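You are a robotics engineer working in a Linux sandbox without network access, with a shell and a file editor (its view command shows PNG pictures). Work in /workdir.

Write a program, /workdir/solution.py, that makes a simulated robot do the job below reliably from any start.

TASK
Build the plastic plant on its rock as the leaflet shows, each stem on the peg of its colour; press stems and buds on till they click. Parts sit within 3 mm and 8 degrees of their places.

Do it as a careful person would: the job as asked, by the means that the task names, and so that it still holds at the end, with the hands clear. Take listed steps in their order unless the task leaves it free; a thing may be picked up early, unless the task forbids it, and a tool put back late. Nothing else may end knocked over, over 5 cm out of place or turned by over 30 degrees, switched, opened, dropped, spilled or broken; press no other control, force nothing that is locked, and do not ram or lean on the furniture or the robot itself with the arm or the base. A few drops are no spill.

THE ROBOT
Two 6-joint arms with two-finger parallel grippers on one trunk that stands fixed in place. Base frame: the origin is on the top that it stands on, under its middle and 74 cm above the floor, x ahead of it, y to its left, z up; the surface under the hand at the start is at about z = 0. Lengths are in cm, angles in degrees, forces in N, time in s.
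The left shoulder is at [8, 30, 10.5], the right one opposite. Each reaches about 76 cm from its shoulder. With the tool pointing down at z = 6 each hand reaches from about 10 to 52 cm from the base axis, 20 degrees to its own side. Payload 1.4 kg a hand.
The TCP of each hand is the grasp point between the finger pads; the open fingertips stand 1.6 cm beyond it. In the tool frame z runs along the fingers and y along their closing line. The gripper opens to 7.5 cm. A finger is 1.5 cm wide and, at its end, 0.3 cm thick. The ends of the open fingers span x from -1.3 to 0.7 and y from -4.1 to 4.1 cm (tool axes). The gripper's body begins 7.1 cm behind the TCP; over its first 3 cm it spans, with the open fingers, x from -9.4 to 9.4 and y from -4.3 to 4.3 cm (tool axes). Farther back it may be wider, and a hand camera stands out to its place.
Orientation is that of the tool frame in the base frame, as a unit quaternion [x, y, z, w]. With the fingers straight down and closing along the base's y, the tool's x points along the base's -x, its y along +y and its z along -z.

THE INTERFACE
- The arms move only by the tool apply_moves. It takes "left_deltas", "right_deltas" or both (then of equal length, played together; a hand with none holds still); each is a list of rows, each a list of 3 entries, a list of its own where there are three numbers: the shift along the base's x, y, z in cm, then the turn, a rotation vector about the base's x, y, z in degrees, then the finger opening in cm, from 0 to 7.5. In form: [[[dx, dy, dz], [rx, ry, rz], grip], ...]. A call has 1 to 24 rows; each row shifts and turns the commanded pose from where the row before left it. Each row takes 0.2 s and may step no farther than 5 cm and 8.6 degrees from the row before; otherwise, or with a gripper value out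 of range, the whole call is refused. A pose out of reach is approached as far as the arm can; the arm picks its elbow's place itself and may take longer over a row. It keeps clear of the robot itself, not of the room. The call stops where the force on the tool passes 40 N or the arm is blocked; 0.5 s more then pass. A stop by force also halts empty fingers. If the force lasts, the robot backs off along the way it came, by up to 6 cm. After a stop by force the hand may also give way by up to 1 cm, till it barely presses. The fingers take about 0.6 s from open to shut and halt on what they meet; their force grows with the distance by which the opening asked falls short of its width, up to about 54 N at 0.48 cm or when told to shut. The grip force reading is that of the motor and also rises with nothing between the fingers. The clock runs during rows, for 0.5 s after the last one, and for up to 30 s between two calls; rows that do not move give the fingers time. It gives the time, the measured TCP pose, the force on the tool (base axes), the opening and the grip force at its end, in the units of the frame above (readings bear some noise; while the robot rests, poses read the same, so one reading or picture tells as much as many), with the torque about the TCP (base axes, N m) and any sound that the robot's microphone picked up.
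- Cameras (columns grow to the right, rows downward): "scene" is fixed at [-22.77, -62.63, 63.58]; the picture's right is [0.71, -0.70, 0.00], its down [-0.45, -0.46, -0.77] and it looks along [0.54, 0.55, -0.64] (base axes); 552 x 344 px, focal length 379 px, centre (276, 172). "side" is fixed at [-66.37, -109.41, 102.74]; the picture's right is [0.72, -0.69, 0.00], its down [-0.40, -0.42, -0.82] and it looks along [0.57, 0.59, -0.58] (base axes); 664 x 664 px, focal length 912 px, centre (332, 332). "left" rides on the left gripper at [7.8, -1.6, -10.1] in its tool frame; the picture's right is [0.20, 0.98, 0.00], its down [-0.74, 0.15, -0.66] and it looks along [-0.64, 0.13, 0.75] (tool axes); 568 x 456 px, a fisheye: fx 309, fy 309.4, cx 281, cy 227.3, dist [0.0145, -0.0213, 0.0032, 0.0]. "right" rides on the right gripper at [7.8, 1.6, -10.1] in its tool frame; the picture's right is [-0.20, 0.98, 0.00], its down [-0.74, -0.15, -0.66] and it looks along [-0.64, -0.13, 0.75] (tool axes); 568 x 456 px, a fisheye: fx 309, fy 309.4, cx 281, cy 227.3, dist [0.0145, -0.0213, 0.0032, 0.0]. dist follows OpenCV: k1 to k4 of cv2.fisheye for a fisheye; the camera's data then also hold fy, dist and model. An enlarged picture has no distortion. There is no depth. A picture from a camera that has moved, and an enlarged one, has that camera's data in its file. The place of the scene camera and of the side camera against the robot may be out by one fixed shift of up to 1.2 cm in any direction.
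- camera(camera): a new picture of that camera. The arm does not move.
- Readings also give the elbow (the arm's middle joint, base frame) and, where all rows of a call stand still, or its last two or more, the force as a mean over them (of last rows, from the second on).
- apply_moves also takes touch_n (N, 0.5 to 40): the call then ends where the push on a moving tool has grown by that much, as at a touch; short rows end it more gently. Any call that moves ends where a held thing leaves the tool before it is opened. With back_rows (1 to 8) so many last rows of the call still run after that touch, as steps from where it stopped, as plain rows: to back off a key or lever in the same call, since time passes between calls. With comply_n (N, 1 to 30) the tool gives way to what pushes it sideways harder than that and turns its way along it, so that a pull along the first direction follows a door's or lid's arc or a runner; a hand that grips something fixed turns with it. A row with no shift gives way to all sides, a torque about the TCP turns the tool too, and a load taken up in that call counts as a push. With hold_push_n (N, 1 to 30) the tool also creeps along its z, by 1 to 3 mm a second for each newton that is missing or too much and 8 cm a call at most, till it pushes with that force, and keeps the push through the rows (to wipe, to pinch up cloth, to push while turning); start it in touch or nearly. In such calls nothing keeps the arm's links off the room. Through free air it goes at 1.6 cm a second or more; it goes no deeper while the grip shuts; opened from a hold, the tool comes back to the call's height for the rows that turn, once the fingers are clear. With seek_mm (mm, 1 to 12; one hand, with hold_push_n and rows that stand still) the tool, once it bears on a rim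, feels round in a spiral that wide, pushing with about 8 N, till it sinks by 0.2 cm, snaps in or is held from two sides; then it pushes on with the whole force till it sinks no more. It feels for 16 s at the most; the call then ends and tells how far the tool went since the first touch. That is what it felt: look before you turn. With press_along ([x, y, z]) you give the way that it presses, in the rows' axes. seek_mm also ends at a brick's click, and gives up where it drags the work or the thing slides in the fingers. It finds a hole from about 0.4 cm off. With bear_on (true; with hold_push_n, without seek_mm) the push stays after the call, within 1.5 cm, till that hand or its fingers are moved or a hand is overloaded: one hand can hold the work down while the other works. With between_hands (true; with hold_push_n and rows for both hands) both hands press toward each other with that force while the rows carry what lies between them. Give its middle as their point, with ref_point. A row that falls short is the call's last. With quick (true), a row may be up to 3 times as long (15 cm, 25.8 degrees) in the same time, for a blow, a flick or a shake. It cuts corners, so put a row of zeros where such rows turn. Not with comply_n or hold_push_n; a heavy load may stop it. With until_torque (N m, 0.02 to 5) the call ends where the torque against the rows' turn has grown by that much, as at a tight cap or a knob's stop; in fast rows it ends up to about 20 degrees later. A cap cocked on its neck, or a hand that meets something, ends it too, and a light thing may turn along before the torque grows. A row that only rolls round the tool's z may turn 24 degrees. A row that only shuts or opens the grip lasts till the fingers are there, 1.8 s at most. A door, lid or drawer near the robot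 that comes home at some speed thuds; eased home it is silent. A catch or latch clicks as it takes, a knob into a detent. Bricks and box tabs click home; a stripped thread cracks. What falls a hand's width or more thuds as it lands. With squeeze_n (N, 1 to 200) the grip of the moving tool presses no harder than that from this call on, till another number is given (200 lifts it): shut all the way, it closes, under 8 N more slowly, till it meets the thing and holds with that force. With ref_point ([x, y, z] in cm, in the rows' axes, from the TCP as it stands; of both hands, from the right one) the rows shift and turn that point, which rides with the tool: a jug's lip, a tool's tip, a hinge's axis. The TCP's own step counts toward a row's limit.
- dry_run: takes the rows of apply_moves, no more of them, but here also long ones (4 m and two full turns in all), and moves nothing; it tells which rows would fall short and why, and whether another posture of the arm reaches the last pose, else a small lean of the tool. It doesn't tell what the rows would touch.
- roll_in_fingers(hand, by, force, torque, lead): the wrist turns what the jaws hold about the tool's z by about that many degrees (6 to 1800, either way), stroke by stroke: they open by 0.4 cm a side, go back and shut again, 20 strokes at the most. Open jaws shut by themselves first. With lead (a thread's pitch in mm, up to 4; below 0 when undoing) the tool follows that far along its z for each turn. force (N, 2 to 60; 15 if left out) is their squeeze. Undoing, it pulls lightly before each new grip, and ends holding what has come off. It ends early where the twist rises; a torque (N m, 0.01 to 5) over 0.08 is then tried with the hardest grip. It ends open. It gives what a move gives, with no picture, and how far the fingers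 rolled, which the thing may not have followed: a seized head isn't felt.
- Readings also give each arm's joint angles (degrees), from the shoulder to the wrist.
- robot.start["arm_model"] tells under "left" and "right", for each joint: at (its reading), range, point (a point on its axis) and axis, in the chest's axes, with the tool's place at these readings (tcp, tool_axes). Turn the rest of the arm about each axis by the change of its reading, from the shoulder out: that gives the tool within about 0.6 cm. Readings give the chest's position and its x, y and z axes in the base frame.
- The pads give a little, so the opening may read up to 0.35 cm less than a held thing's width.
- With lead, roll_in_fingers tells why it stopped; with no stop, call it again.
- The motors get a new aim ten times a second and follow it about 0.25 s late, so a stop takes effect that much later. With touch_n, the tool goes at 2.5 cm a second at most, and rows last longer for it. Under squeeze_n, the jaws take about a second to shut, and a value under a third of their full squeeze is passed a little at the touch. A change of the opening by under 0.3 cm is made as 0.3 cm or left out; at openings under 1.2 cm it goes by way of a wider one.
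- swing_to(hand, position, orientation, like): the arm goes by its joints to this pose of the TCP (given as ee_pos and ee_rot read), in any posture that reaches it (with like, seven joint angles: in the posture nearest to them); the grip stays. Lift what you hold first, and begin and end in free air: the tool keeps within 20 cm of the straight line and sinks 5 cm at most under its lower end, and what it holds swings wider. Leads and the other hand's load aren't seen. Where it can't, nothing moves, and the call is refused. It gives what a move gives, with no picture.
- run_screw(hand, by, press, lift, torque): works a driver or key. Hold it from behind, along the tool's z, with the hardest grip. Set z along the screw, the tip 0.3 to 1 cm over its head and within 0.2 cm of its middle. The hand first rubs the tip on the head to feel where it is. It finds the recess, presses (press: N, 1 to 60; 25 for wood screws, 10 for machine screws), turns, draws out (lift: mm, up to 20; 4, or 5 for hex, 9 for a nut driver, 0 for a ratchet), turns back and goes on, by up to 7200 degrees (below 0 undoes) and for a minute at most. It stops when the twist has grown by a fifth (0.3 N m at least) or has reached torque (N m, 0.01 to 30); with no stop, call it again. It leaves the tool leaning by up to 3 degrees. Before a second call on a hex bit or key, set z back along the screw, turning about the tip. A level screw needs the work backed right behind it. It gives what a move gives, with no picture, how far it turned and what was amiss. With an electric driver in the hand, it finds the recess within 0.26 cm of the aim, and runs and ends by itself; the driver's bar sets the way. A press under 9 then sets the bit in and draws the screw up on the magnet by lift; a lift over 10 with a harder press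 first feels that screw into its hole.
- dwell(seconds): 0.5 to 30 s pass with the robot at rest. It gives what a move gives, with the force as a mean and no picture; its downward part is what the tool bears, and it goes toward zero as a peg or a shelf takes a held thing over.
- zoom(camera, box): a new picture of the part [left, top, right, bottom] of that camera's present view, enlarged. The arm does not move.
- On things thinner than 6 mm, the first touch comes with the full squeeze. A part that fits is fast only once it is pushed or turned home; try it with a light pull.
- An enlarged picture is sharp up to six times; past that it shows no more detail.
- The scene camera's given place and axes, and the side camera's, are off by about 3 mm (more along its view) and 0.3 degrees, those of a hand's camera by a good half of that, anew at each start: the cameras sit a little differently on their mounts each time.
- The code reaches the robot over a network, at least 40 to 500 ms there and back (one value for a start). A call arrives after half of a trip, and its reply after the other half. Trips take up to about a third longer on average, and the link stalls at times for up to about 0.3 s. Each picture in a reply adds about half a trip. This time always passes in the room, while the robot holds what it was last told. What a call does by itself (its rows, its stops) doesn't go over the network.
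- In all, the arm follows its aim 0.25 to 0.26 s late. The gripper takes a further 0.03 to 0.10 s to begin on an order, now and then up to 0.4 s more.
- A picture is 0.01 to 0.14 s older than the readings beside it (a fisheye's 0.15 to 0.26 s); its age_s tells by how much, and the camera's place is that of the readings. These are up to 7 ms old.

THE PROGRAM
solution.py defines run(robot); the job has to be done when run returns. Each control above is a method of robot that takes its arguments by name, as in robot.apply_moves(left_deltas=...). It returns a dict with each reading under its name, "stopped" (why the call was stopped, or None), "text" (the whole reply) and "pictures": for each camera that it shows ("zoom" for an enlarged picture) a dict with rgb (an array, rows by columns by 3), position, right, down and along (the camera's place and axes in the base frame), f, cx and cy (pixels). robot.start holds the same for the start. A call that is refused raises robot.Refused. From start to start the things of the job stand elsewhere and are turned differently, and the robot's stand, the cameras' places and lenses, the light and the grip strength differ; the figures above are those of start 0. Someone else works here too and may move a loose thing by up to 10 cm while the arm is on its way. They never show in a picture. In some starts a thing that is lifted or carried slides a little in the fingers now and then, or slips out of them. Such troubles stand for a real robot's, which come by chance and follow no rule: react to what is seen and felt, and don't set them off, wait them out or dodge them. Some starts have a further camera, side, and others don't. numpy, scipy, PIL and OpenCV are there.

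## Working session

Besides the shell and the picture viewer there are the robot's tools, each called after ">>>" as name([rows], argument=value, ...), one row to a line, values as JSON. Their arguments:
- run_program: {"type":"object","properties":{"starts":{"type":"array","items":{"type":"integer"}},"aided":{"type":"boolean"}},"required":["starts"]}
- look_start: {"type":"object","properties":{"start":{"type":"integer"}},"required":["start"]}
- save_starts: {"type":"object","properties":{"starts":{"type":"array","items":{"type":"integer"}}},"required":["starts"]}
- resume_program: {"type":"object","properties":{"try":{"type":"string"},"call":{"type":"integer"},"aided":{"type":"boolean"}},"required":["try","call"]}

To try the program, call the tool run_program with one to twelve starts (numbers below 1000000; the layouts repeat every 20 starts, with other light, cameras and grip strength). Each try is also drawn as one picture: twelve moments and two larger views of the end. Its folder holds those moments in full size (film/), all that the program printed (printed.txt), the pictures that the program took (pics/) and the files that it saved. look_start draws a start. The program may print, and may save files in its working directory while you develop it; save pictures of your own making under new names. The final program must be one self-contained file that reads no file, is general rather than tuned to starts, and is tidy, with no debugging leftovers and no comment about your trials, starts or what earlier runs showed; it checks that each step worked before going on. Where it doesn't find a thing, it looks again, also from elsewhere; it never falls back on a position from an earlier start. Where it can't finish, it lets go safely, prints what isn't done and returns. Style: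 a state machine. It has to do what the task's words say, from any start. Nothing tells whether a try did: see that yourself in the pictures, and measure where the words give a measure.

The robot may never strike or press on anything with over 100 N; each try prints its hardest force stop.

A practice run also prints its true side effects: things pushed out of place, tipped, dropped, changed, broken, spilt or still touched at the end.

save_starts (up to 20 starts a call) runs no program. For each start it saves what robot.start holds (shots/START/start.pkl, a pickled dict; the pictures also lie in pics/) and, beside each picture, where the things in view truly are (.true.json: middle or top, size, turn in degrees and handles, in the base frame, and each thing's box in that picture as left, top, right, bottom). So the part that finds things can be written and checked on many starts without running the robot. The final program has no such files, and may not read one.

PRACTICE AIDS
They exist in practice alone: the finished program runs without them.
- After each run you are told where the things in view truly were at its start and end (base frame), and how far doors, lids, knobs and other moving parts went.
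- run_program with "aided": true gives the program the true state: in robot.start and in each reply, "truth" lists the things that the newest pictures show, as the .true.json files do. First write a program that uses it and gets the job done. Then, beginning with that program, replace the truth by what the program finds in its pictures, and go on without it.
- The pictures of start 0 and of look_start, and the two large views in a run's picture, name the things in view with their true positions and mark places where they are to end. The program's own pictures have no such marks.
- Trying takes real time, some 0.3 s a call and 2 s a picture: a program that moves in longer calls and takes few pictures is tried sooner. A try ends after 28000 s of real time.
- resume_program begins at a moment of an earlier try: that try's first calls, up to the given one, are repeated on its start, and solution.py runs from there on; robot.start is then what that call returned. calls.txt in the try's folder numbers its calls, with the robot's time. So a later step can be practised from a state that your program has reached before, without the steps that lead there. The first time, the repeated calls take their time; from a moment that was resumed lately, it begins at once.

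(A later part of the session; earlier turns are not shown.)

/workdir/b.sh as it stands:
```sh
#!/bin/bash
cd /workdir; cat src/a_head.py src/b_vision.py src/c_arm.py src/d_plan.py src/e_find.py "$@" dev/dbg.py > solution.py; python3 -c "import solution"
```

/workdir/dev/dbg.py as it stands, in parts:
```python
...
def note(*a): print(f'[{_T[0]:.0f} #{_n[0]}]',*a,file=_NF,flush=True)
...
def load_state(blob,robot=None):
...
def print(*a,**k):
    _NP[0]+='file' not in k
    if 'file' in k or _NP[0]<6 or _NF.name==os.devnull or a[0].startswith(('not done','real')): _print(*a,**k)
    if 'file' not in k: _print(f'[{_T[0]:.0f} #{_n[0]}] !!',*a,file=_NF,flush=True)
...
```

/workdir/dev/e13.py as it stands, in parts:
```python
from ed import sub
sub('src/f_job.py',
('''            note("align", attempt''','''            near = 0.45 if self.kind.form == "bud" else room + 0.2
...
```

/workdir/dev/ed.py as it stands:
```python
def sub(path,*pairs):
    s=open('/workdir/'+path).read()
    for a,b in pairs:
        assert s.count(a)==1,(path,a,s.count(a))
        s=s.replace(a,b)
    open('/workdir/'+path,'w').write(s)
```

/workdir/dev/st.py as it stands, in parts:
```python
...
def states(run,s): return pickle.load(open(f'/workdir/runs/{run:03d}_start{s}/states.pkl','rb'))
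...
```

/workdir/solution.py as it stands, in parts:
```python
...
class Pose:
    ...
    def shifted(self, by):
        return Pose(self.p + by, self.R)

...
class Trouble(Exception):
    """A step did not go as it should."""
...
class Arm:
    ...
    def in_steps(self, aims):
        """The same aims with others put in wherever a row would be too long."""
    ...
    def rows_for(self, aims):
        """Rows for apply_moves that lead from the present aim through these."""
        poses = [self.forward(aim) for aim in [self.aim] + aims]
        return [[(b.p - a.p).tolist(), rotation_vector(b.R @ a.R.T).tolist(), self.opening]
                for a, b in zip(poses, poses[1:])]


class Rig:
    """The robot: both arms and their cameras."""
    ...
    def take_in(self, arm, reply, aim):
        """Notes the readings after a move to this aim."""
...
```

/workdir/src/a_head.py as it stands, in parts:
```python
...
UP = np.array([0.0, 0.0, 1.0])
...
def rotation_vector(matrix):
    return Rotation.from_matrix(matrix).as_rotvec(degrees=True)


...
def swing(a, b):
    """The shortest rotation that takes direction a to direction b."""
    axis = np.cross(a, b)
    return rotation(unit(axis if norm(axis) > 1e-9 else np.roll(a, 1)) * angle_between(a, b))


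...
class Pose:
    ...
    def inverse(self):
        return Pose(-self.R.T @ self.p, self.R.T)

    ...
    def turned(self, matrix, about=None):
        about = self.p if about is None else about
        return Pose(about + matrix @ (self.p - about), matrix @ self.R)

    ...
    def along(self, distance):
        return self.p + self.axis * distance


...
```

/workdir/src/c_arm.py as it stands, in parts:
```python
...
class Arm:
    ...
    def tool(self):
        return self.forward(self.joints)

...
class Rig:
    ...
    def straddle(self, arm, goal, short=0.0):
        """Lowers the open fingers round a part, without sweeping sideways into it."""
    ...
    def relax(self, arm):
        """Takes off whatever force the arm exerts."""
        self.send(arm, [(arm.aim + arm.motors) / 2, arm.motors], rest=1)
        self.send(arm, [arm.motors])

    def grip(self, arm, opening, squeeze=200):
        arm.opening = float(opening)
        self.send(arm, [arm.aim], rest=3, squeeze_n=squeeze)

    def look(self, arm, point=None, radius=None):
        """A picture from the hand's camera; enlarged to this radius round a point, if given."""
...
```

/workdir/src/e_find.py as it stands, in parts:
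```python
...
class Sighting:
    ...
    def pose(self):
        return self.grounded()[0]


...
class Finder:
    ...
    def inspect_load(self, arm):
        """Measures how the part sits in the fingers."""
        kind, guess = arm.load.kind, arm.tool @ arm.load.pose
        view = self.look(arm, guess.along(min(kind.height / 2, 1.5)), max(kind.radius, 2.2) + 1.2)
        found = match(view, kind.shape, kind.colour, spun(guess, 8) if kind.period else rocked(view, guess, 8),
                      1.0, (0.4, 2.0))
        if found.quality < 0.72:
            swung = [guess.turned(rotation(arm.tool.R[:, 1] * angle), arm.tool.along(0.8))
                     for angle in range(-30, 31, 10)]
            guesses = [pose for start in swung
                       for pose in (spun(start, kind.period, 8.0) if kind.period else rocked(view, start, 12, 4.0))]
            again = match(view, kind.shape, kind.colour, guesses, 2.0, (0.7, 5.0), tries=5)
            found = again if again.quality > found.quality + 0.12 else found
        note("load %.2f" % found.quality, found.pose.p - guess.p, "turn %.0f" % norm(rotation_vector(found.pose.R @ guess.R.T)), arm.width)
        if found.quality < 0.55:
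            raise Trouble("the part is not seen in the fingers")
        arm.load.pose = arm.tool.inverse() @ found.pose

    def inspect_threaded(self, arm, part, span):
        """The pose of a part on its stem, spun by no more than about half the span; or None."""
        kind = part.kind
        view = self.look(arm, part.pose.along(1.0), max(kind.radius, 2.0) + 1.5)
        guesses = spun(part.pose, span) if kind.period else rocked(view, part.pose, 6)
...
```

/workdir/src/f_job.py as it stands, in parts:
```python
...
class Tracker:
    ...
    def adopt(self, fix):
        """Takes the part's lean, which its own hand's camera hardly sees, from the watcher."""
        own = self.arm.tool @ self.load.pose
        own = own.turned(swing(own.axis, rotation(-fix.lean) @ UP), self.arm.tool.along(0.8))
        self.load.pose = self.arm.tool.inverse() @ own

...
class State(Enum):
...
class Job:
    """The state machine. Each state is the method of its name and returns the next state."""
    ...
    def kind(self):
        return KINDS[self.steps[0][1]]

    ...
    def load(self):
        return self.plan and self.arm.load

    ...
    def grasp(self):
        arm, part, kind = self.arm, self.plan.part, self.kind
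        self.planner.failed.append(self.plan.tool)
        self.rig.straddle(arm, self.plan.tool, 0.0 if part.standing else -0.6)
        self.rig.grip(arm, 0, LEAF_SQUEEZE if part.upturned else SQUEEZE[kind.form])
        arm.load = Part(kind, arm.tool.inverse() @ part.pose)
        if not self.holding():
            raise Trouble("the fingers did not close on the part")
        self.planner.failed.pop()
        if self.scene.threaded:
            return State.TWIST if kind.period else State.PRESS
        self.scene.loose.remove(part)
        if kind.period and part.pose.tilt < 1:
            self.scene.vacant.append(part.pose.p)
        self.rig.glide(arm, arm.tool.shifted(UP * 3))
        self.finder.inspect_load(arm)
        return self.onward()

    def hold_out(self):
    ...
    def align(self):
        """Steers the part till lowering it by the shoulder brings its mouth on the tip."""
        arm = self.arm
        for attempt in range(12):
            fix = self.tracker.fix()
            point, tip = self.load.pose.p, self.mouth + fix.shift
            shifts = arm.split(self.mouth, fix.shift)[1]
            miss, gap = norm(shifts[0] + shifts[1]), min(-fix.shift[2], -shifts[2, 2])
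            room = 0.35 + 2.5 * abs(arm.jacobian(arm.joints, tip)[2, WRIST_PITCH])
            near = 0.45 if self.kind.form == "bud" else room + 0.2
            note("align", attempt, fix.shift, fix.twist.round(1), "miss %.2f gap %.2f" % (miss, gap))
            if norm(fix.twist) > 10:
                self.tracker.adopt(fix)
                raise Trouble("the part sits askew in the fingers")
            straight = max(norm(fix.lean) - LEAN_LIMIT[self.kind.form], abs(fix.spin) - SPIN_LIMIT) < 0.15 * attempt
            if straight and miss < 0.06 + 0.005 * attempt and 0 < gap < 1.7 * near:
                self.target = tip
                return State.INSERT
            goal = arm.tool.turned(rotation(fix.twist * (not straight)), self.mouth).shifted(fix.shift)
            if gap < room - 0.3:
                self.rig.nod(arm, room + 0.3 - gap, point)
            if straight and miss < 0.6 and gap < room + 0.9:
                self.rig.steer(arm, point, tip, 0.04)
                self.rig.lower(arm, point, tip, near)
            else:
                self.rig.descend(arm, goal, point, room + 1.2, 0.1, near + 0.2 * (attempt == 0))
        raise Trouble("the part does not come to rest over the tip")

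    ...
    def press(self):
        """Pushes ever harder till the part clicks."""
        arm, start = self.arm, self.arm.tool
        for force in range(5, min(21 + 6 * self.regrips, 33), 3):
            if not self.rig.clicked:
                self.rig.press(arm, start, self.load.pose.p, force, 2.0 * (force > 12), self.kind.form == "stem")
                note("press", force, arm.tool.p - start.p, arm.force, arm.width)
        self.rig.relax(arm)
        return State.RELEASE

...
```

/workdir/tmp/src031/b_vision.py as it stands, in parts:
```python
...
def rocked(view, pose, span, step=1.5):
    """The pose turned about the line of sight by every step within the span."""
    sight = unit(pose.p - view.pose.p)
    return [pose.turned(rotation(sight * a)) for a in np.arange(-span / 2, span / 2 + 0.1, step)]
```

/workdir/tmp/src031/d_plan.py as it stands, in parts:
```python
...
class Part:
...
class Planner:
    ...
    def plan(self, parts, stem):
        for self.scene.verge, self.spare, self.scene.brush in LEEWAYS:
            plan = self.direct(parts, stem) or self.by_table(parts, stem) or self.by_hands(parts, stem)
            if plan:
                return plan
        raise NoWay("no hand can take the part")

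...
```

View /workdir/tmp/m.png

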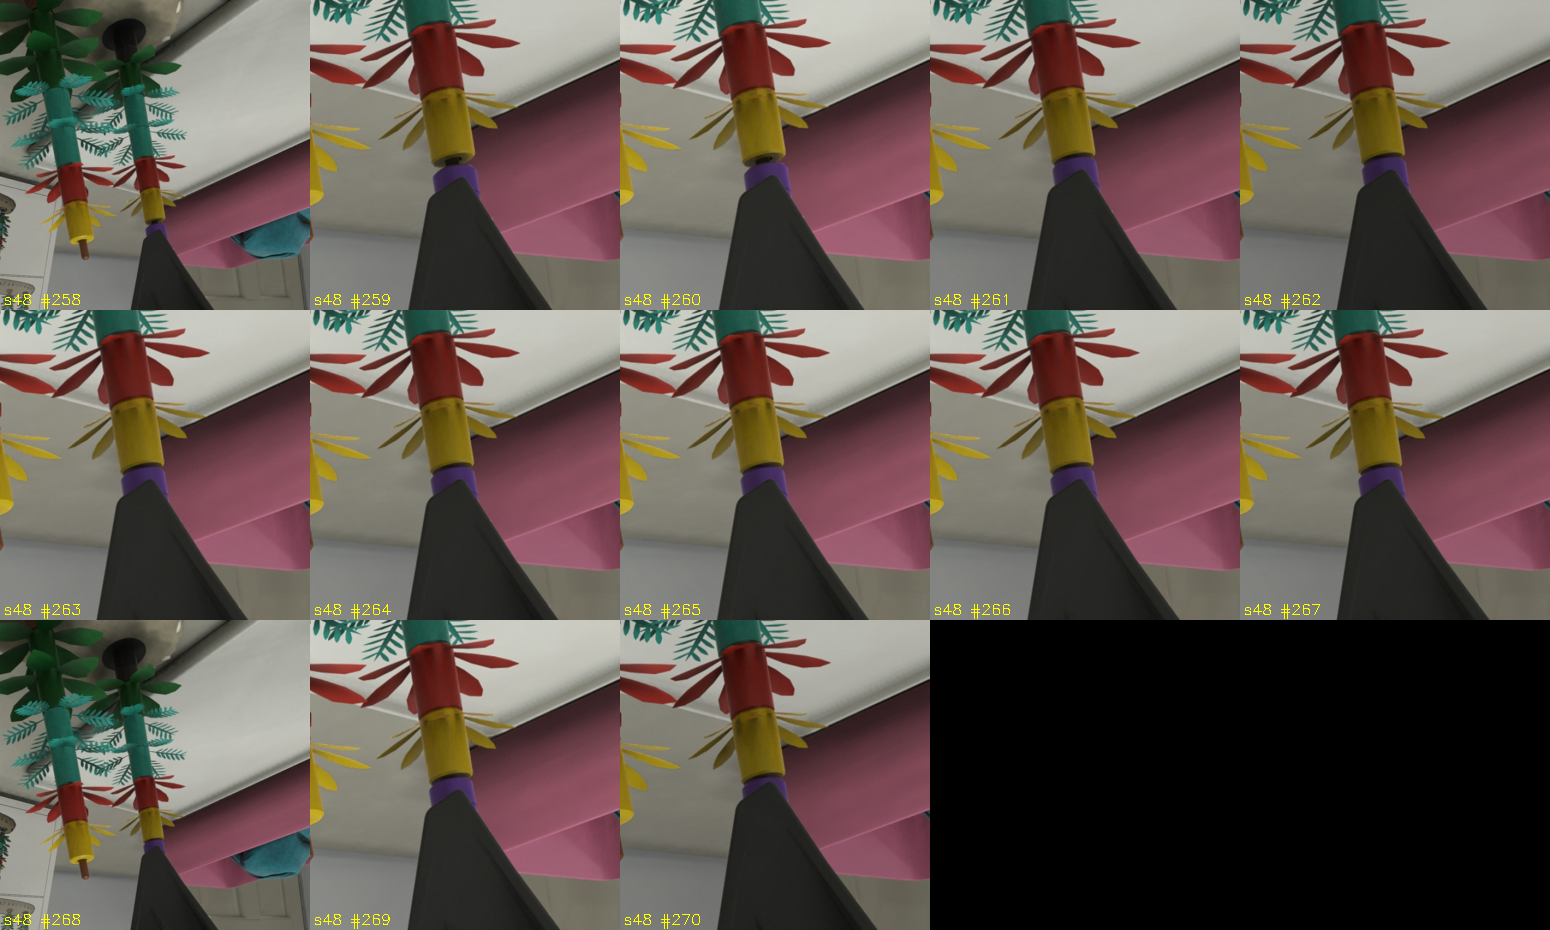

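```bash
cd /workdir; cat > dev/resume.txt <<'E'
032_start48 908
arm=j.arm; part=j.plan.part; j.rig.straddle(arm,j.plan.tool,0); j.rig.grip(arm,0,18); arm.load=Part(part.kind,arm.tool.inverse()@part.pose); start=arm.tool; j.rig.look(arm,j.mouth,2.5)
for force in range(5,18,3):
    j.rig.press(arm,start,j.load.pose.p,force,2.0*(force>12),False); note('press',force,arm.tool.p-start.p,rotation_vector(arm.tool.R@start.R.T),arm.force,arm.width); j.rig.look(arm,j.mouth,2.5)
j.rig.relax(arm); j.rig.grip(arm,3.2)
state=State.DONE
E
```

```text
(no output)
```

>>> resume_program(try="032_start48", call=908)

```text
start 48: the program ran to its end; ended at 1800 s after 17 calls; force stops 0; side effects: none; picture: runs/035_start48/film.png
truly, at the start (base frame, cm): cast rock base middle [33.0, 2.0, 1.4], turned -90.0 degrees; broad green leaf ring middle [45.0, 18.8, 1.3], turned 90.0 degrees; feathery teal leaf ring middle [45.0, 26.7, 1.3], turned 113.0 degrees; feathery teal leaf ring middle [36.0, 26.7, 1.3], turned 136.0 degrees; red leaf ring middle [33.7, -22.7, 1.3], turned 159.0 degrees; small yellow leaf ring middle [33.8, -30.7, 1.3], turned -178.0 degrees; broad green leaf ring middle [36.0, 34.6, 1.3], turned 101.0 degrees; broad green leaf ring middle [36.0, 18.8, 1.3], turned 124.0 degrees; feathery teal leaf ring middle [27.0, 34.6, 1.3], turned 147.0 degrees; feathery teal leaf ring middle [27.0, 26.7, 1.3], turned 170.0 degrees; red leaf ring middle [17.9, -39.5, 0.9], turned 59.0 degrees; small yellow leaf ring middle [33.8, -14.7, 1.3], turned -144.0 degrees; broad green leaf ring middle [27.0, 18.8, 1.3], turned 112.0 degrees; red leaf ring middle [26.6, -14.6, 1.3], turned 135.0 degrees; small yellow leaf ring middle [26.7, -22.7,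 1.3], turned 158.0 degrees; black plant stem middle [46.0, -30.7, 6.3], turned -90.0 degrees
truly, at the end (base frame, cm): cast rock base middle [33.0, 2.0, 1.4], turned -90.0 degrees; broad green leaf ring middle [33.0, 2.0, 6.3], turned 55.0 degrees; feathery teal leaf ring middle [33.0, 9.0, 8.1], turned 79.0 degrees; feathery teal leaf ring middle [33.0, 9.0, 6.3], turned 115.0 degrees; red leaf ring middle [32.8, -5.0, 6.3], turned -166.0 degrees; small yellow leaf ring middle [32.9, 9.0, 11.7], turned -124.0 degrees; broad green leaf ring middle [33.0, -5.0, 4.5], turned 30.0 degrees; broad green leaf ring middle [33.0, 9.0, 4.5], turned 89.0 degrees; feathery teal leaf ring middle [32.9, 2.0, 8.1], turned 78.0 degrees; feathery teal leaf ring middle [33.0, 2.0, 9.9], turned 105.0 degrees; red leaf ring middle [32.9, 1.9, 11.7], turned -144.0 degrees; small yellow leaf ring middle [33.0, -5.0, 8.1], turned -129.0 degrees; broad green leaf ring middle [33.0, 2.0, 4.5], turned 90.0 degrees; red leaf ring middle [32.9, 9.1, 9.9], turned 140.0 degrees; small yellow leaf ring middle [33.0, 2.0, 13.5], turned -144.0 degrees; black plant stem middle [33.0, 9.0, 7.7], turned -23.0 degrees
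not done at the black peg: purple bud
not done at the brown peg: pink bud
real time 105 cpu 1
```

```bash
cd /workdir; cut -c1-150 runs/035_start48/log.txt
```

```text
[1783 #258] press 5 [-0.06  0.02 -0.13] [ 0.04  0.11 -0.01] [ 0.83 -0.47  4.46] 1.87
[1785 #259] press 8 [-0.08  0.03 -0.28] [ 0.09  0.21 -0.12] [ 1.21 -1.32  7.81] 1.87
[1788 #260] press 11 [-0.17  0.01 -0.35] [ 0.27  0.38 -0.11] [ 1.31 -1.24 11.57] 1.87
[1791 #261] press 14 [-0.14  0.04 -0.43] [-0.05  0.14 -0.13] [ 0.05  0.   14.75] 1.87
[1795 #262] press 17 [-0.29 -0.03 -0.47] [-0.06  0.35 -0.41] [-0.12  0.35 17.4 ] 1.87
[1800 #263] !! not done at the black peg: purple bud
[1800 #263] !! not done at the brown peg: pink bud
[1800 #263] !! real time 105 cpu 1
```

```bash
cd /workdir/dev; python3 - <<'E'
import cv2,numpy as np
ims=[]
for r,n in((35,258),(35,260),(35,263),(34,260),(34,262),(34,270)):
    im=cv2.imread(f'/workdir/runs/0{r}_start48/v/raw_{n}.png'); h,w=im.shape[:2]; print(im.shape)
    c=im[int(h*.25):int(h*.75),int(w*.25):int(w*.75)]; c=cv2.resize(c,(500,500),interpolation=cv2.INTER_CUBIC); ims.append(np.uint8(255*(c/255)**.6))
cv2.imwrite('/workdir/tmp/m.png',np.vstack([np.hstack(ims[:3]),np.hstack(ims[3:])]))
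E
```

```text
(568, 568, 3)
(568, 568, 3)
(568, 568, 3)
(568, 568, 3)
(568, 568, 3)
(568, 568, 3)
```

View /workdir/tmp/m.png

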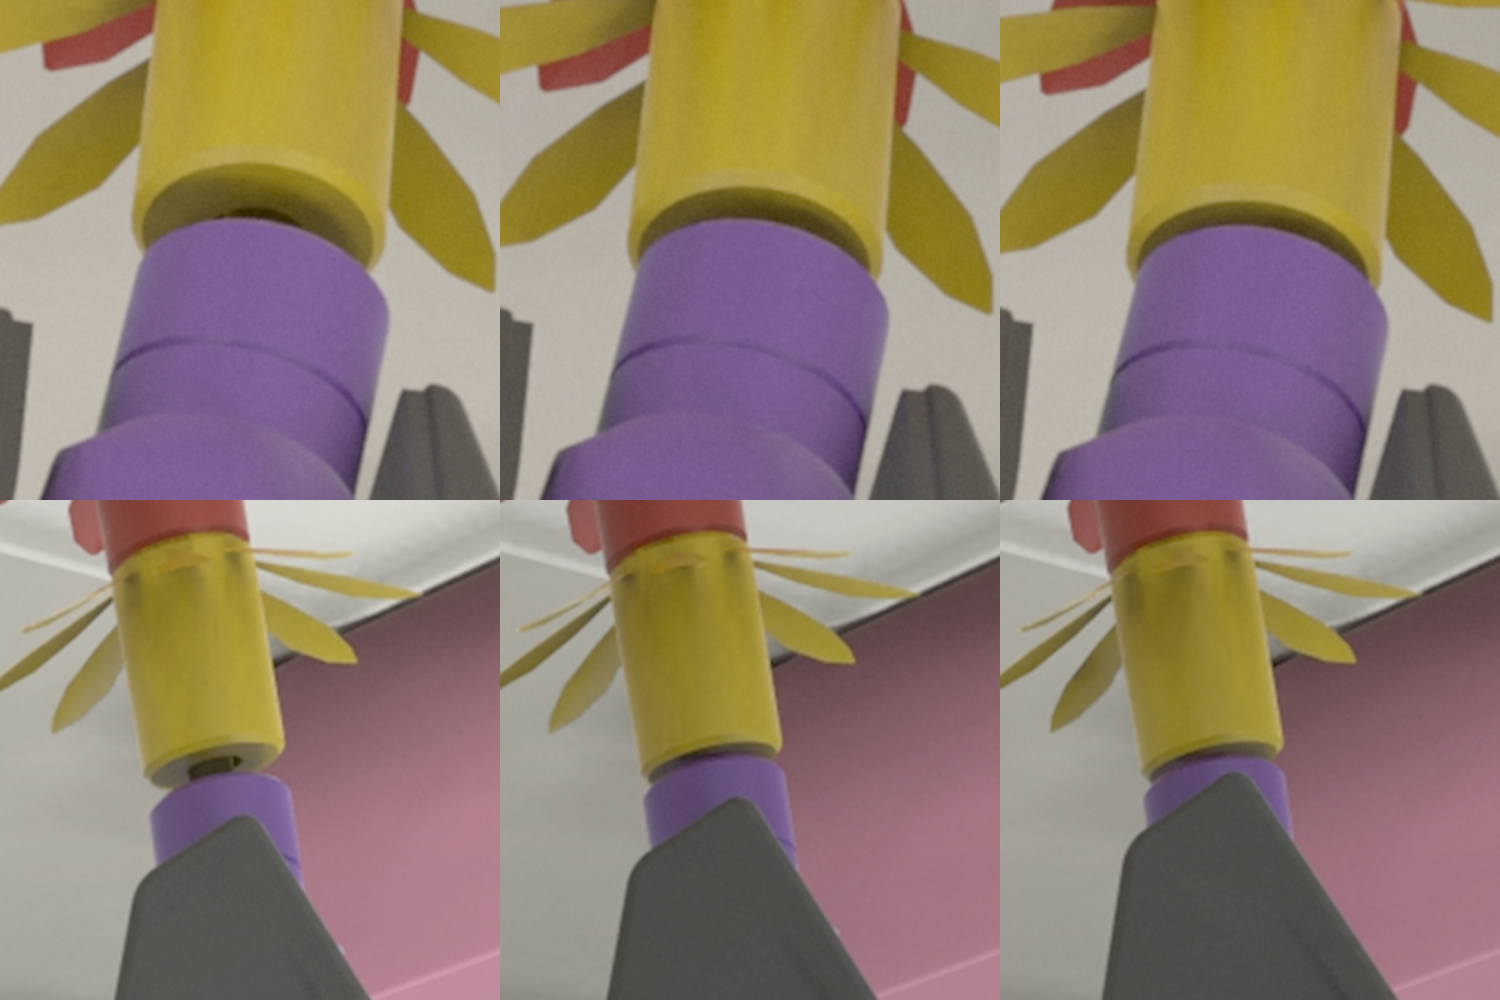

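```bash
cd /workdir/dev; cat > b5.py <<'E'
from st import *
import glob
# lateral place of gripped parts in the tool's frame (should be 0)
for d in sorted(glob.glob('/workdir/runs/031_*')):
    o={'left':[],'right':[]}
    for c,name,n,b in pickle.load(open(d+'/states.pkl','rb')):
        if name=='carry':
            j=load_state(b); l=j.arm.load
            o[j.arm.side].append(l.pose.along(l.kind.grip_height)[1])
    print(d[-8:],*[f'{k} {np.median(v):.2f} sd {np.std(v):.2f} n{len(v)}' for k,v in o.items()], np.array(o['right']))
E
python3 b5.py; cat > e14.py <<'E'
from ed import sub
sub('src/f_job.py',
('''        arm, start = self.arm, self.arm.tool
''','''        arm = self.arm
        start = arm.tool.turned(swing((arm.tool @ self.load.pose).axis, UP), self.mouth)
        note("lean", rotation_vector(start.R @ arm.tool.R.T))
'''),
('''        """Pushes ever harder till the part clicks."""''','''        """Sets the part straight and pushes ever harder till it clicks."""'''),
('''            return State.TWIST if kind.period else State.PRESS
''','''            self.finder.inspect_load(arm)
            return State.TWIST if kind.period else State.PRESS
'''),
('''                self.target = tip
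''','''                self.target = tip
                self.tracker.adopt(fix)
'''))
sub('src/e_find.py',
('''else rocked(view, guess, 8),
''','''else rocked(view, guess, 18),
'''))
E
python3 e14.py; cd ..; ./b.sh src/f_job.py; printf '032_start48 908\nj.steps=j.steps[:1]\n' > dev/resume.txt
```

```text
_start34 left -0.07 sd 0.03 n10 right -0.07 sd 0.04 n11 [-0.03 -0.07 -0.15 -0.05 -0.05 -0.07 -0.08 -0.08 -0.12 -0.    0.01]
_start36 left 0.06 sd 0.01 n9 right 0.25 sd 0.04 n11 [0.25 0.23 0.16 0.25 0.25 0.24 0.22 0.23 0.31 0.33 0.25]
_start37 left 0.04 sd 0.02 n9 right 0.11 sd 0.04 n11 [0.13 0.09 0.03 0.11 0.12 0.1  0.11 0.1  0.18 0.18 0.06]
_start38 left -0.06 sd 0.01 n9 right 0.10 sd 0.04 n11 [0.12 0.08 0.02 0.1  0.1  0.1  0.08 0.09 0.19 0.15 0.14]
_start39 left -0.06 sd 0.01 n10 right 0.10 sd 0.04 n10 [0.1  0.08 0.02 0.1  0.1  0.09 0.09 0.17 0.14 0.14]
_start42 left 0.10 sd 0.02 n9 right -0.09 sd 0.04 n11 [-0.07 -0.09 -0.17 -0.07 -0.08 -0.08 -0.11 -0.09 -0.16 -0.06 -0.13]
_start45 left -0.02 sd 0.02 n6 right -0.04 sd 0.03 n14 [-0.02 -0.06 -0.12 -0.04 -0.04 -0.04 -0.04 -0.04 -0.04 -0.05 -0.05  0.03 -0.03 -0.01]
_start48 left -0.10 sd 0.02 n9 right -0.12 sd 0.04 n11 [-0.09 -0.13 -0.21 -0.11 -0.11 -0.12 -0.13 -0.12 -0.17 -0.07 -0.15]
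```

>>> resume_program(try="032_start48", call=908)

```text
start 48: the program ran to its end; ended at 1804 s after 16 calls; force stops 0; side effects: none; picture: runs/036_start48/film.png
truly, at the start (base frame, cm): cast rock base middle [33.0, 2.0, 1.4], turned -90.0 degrees; broad green leaf ring middle [45.0, 18.8, 1.3], turned 90.0 degrees; feathery teal leaf ring middle [45.0, 26.7, 1.3], turned 113.0 degrees; feathery teal leaf ring middle [36.0, 26.7, 1.3], turned 136.0 degrees; red leaf ring middle [33.7, -22.7, 1.3], turned 159.0 degrees; small yellow leaf ring middle [33.8, -30.7, 1.3], turned -178.0 degrees; broad green leaf ring middle [36.0, 34.6, 1.3], turned 101.0 degrees; broad green leaf ring middle [36.0, 18.8, 1.3], turned 124.0 degrees; feathery teal leaf ring middle [27.0, 34.6, 1.3], turned 147.0 degrees; feathery teal leaf ring middle [27.0, 26.7, 1.3], turned 170.0 degrees; red leaf ring middle [17.9, -39.5, 0.9], turned 59.0 degrees; small yellow leaf ring middle [33.8, -14.7, 1.3], turned -144.0 degrees; broad green leaf ring middle [27.0, 18.8, 1.3], turned 112.0 degrees; red leaf ring middle [26.6, -14.6, 1.3], turned 135.0 degrees; small yellow leaf ring middle [26.7, -22.7, 1.3], turned 158.0 degrees; black plant stem middle [46.0, -30.7, 6.3], turned -90.0 degrees
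truly, at the end (base frame, cm): cast rock base middle [33.0, 2.0, 1.4], turned -90.0 degrees; broad green leaf ring middle [33.0, 2.0, 6.3], turned 56.0 degrees; feathery teal leaf ring middle [33.0, 9.0, 8.1], turned 79.0 degrees; feathery teal leaf ring middle [33.0, 9.0, 6.3], turned 115.0 degrees; red leaf ring middle [32.8, -5.0, 6.3], turned -166.0 degrees; small yellow leaf ring middle [32.9, 9.0, 11.7], turned -124.0 degrees; broad green leaf ring middle [33.0, -5.0, 4.5], turned 30.0 degrees; broad green leaf ring middle [33.0, 9.0, 4.5], turned 89.0 degrees; feathery teal leaf ring middle [32.9, 2.0, 8.1], turned 78.0 degrees; feathery teal leaf ring middle [33.0, 2.0, 9.9], turned 105.0 degrees; red leaf ring middle [32.9, 1.9, 11.7], turned -144.0 degrees; small yellow leaf ring middle [33.0, -5.0, 8.1], turned -129.0 degrees; broad green leaf ring middle [33.0, 2.0, 4.5], turned 90.0 degrees; red leaf ring middle [32.9, 9.1, 9.9], turned 140.0 degrees; small yellow leaf ring middle [33.0, 2.0, 13.5], turned -144.0 degrees; black plant stem middle [33.0, 9.0, 7.7], turned -23.0 degrees
real time 62 cpu 1
```

```bash
cd /workdir; cut -c1-150 runs/036_start48/log.txt
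```

```text
[0 #257] GRASP
[1780 #258] load 0.93 [0.12 0.01 0.07] turn 9 1.85
[1780 #258] PRESS
[1780 #258] lean [-3.64  5.92 -0.  ]
[1783 #258] press 5 [-0.11  0.04 -0.19] [-3.57  1.11  1.91] 1.85
[1784 #258] press 8 [-0.11  0.05 -0.31] [-3.27  1.38  5.52] 1.85
[1786 #258]    >> None ['heard: snap']
[1786 #258] press 11 [-0.09  0.02 -0.41] [-3.08  0.9   8.89] 1.85
[1789 #258] RELEASE
[1797 #259] check 0.89 [-0.03  0.07  0.13] spin 0
[1797 #259] CONFIRM
[1797 #259] CHOOSE
[1797 #259] call 922
[1802 #259] !! real time 62 cpu 1
```

```bash
cd /workdir; for f in runs/*/log.txt; do grep -H -B3 -i -e "left the" -e "slip" -e "was stopped" $f | cut -c1-190; done | tail -70; grep -l thud runs/*/log.txt | wc -l; ls runs | wc -l
```

```text
runs/024_start0/log.txt-[1606 #304] insert 1.1 0.56 [-1.3 -0.7 -0.5]
runs/024_start0/log.txt-[1606 #304] PRESS
runs/024_start0/log.txt-[1608 #304] press 5 [-0.12  0.05 -0.27] [0.03 0.25 3.61] 1.69
runs/024_start0/log.txt:[1610 #304]    >> stopped in row 4 (right hand): the held thing left the tool; the commanded pose is now the measured one ['heard: snap', 'stopped in row 4 (right han
runs/024_start0/log.txt:[1610 #304] !! press: the arm was stopped: stopped in row 4 (right hand): the held thing left the tool; the commanded pose is now the measured one
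runs/025_start3/log.txt-[1613 #270] RECOVER
runs/025_start3/log.txt-[1613 #270] SURVEY
runs/025_start3/log.txt-[1615 #270]    >> stopped in row 7 (right hand): the force on the tool passed its limit at 51 N (the readings are from after the stop); the commanded pose is now the 
runs/025_start3/log.txt:[1615 #270] !! survey: the arm was stopped: stopped in row 7 (right hand): the force on the tool passed its limit at 51 N (the readings are from after the stop); the 
runs/025_start5/log.txt-[1983 #379] RECOVER
runs/025_start5/log.txt-[1991 #379] CARRY
runs/025_start5/log.txt-[1997 #380] load 0.97 [ 0.05 -0.01 -0.03] turn 0 1.12
runs/025_start5/log.txt:[2008 #381]    >> stopped in row 24 (right hand): the held thing left the tool; the commanded pose is now the measured one ['stopped in row 24 (right hand): the held 
runs/025_start5/log.txt:[2008 #381] !! carry: the arm was stopped: stopped in row 24 (right hand): the held thing left the tool; the commanded pose is now the measured one
runs/025_start8/log.txt-[158 #52] load 1.00 [ 0.16 -0.02 -0.12] turn 1 0.28
runs/025_start8/log.txt-[175 #53] ALIGN
runs/025_start8/log.txt-[175 #55] align 0 [ 0.47  0.44 -1.85] [ 2.9 -2.7  0. ] miss 0.94 gap 1.85
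runs/025_start8/log.txt:[179 #55]    >> stopped in row 5 (right hand): the held thing left the tool; the commanded pose is now the measured one ['stopped in row 5 (right hand): the held thin
runs/025_start8/log.txt:[179 #55] !! align: the arm was stopped: stopped in row 5 (right hand): the held thing left the tool; the commanded pose is now the measured one
runs/027_start4/log.txt-[388 #77] load 0.90 [-0.03  0.01  0.11] turn 0 1.2
runs/027_start4/log.txt-[388 #77] CARRY
runs/027_start4/log.txt-[393 #78] load 0.91 [-0.05 -0.    0.02] turn 6 1.17
runs/027_start4/log.txt:[405 #79]    >> stopped in row 17 (left hand): the held thing left the tool; the commanded pose is now the measured one ['heard: thud', 'stopped in row 17 (left hand)
runs/027_start4/log.txt:[405 #79] !! carry: the arm was stopped: stopped in row 17 (left hand): the held thing left the tool; the commanded pose is now the measured one
runs/027_start8/log.txt-[574 #111] APPROACH black teal left [35.46 27.17  0.4 ] pitch 22 
runs/027_start8/log.txt-[579 #112] GRASP
runs/027_start8/log.txt-[590 #113] load 0.88 [-0.02  0.04 -0.03] turn 1 1.15
runs/027_start8/log.txt:[599 #113]    >> stopped in row 15 (left hand): the held thing left the tool; the commanded pose is now the measured one ['heard: thud', 'stopped in row 15 (left hand
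runs/027_start8/log.txt:[599 #113] !! carry: the arm was stopped: stopped in row 15 (left hand): the held thing left the tool; the commanded pose is now the measured one
--
runs/027_start8/log.txt-[833 #154] call 503
runs/027_start8/log.txt-[833 #154] APPROACH black teal left [25.56 27.24  0.41] pitch 22 
runs/027_start8/log.txt-[839 #155] GRASP
runs/027_start8/log.txt:[849 #155]    >> stopped in row 6 (left hand): the held thing left the tool; the commanded pose is now the measured one ['stopped in row 6 (left hand): the held thing
runs/027_start8/log.txt:[849 #155] !! grasp: the arm was stopped: stopped in row 6 (left hand): the held thing left the tool; the commanded pose is now the measured one
--
runs/027_start8/log.txt-[1047 #194] call 631
runs/027_start8/log.txt-[1047 #194] APPROACH black teal left [24.59 27.53  0.41] pitch 22 
runs/027_start8/log.txt-[1061 #195] GRASP
runs/027_start8/log.txt:[1071 #195]    >> stopped in row 6 (left hand): the held thing left the tool; the commanded pose is now the measured one ['stopped in row 6 (left hand): the held thin
runs/027_start8/log.txt:[1071 #195] !! grasp: the arm was stopped: stopped in row 6 (left hand): the held thing left the tool; the commanded pose is now the measured one
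runs/028_start25/log.txt-[1253 #177] call 574
runs/028_start25/log.txt-[1253 #177] APPROACH brown red right [ 10.83 -41.37   0.41] pitch 22 
runs/028_start25/log.txt-[1269 #178] GRASP
runs/028_start25/log.txt:[1282 #178]    >> stopped in row 1 (right hand): the held thing left the tool; the commanded pose is now the measured one ['stopped in row 1 (right hand): the held t
runs/028_start25/log.txt:[1282 #178] !! grasp: the arm was stopped: stopped in row 1 (right hand): the held thing left the tool; the commanded pose is now the measured one
8
81
```

```bash
cd /workdir/dev; cat > e15.py <<'E'
from ed import sub
sub('src/e_find.py',
('''        arm.load.pose = arm.tool.inverse() @ found.pose
''','''        arm.load.pose = arm.tool.inverse() @ found.pose
        if kind.period and found.quality > 0.8 and arm.width < kind.grip_width:
            # A hub lies midway between the fingers, so any offset is that of the camera's mount.
            offset = np.array([0, arm.load.pose.along(kind.grip_height)[1] / 2, 0])
            arm.mount, arm.load.pose = arm.mount.shifted(-offset), arm.load.pose.shifted(-offset)
'''))
E
python3 e15.py; cat > t_drop.py <<'E'

_rng=np.random.default_rng(int(time.time()*1000)%100000); _D=dict(n=None,left=None,job=None); P_DROP=0.4
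_choose=Job.choose
def _ch(self):
    if _D['n']!=len(self.steps):
        _D.update(n=len(self.steps),job=self,left=int(_rng.integers(6,95)) if _rng.random()<P_DROP else None)
    return _choose(self)
Job.choose=_ch
_send2=Rig.send
def _sd(self,arm,aims,rest=0,**o):
    j=_D['job']
    if arm.load is None or _D['left'] is None or j.scene.threaded or o or len(aims)<4: return _send2(self,arm,aims,rest,**o)
    aims=arm.in_steps(aims)
    if len(aims)<=_D['left']:
        _D['left']-=len(aims); return _send2(self,arm,aims,rest)
    k=max(1,_D['left']); _D['left']=None
    if k>20: _send2(self,arm,aims[:k-12]); aims=aims[k-12:]; k=12
    aims=(aims+[aims[-1]]*3)[:k+3]; aims+=[aims[-1]]
    rows=arm.rows_for(aims)
    for r in rows[k:]: r[2]=min(7.5,arm.width+2.2)
    self.take_in(arm,self.robot.apply_moves(**{arm.side+'_deltas':rows}),aims[-1])
    note('!! DROP',arm.load.kind.colour,(arm.tool@arm.load.pose.p).round(0))
    _send2(self,arm,[arm.aim],rest=4)
    raise Trouble('injected slip')
Rig.send=_sd
E
cd ..; ./b.sh src/f_job.py; cat dev/t_drop.py >> solution.py; python3 -c "import solution"
```

```text
(no output)
```

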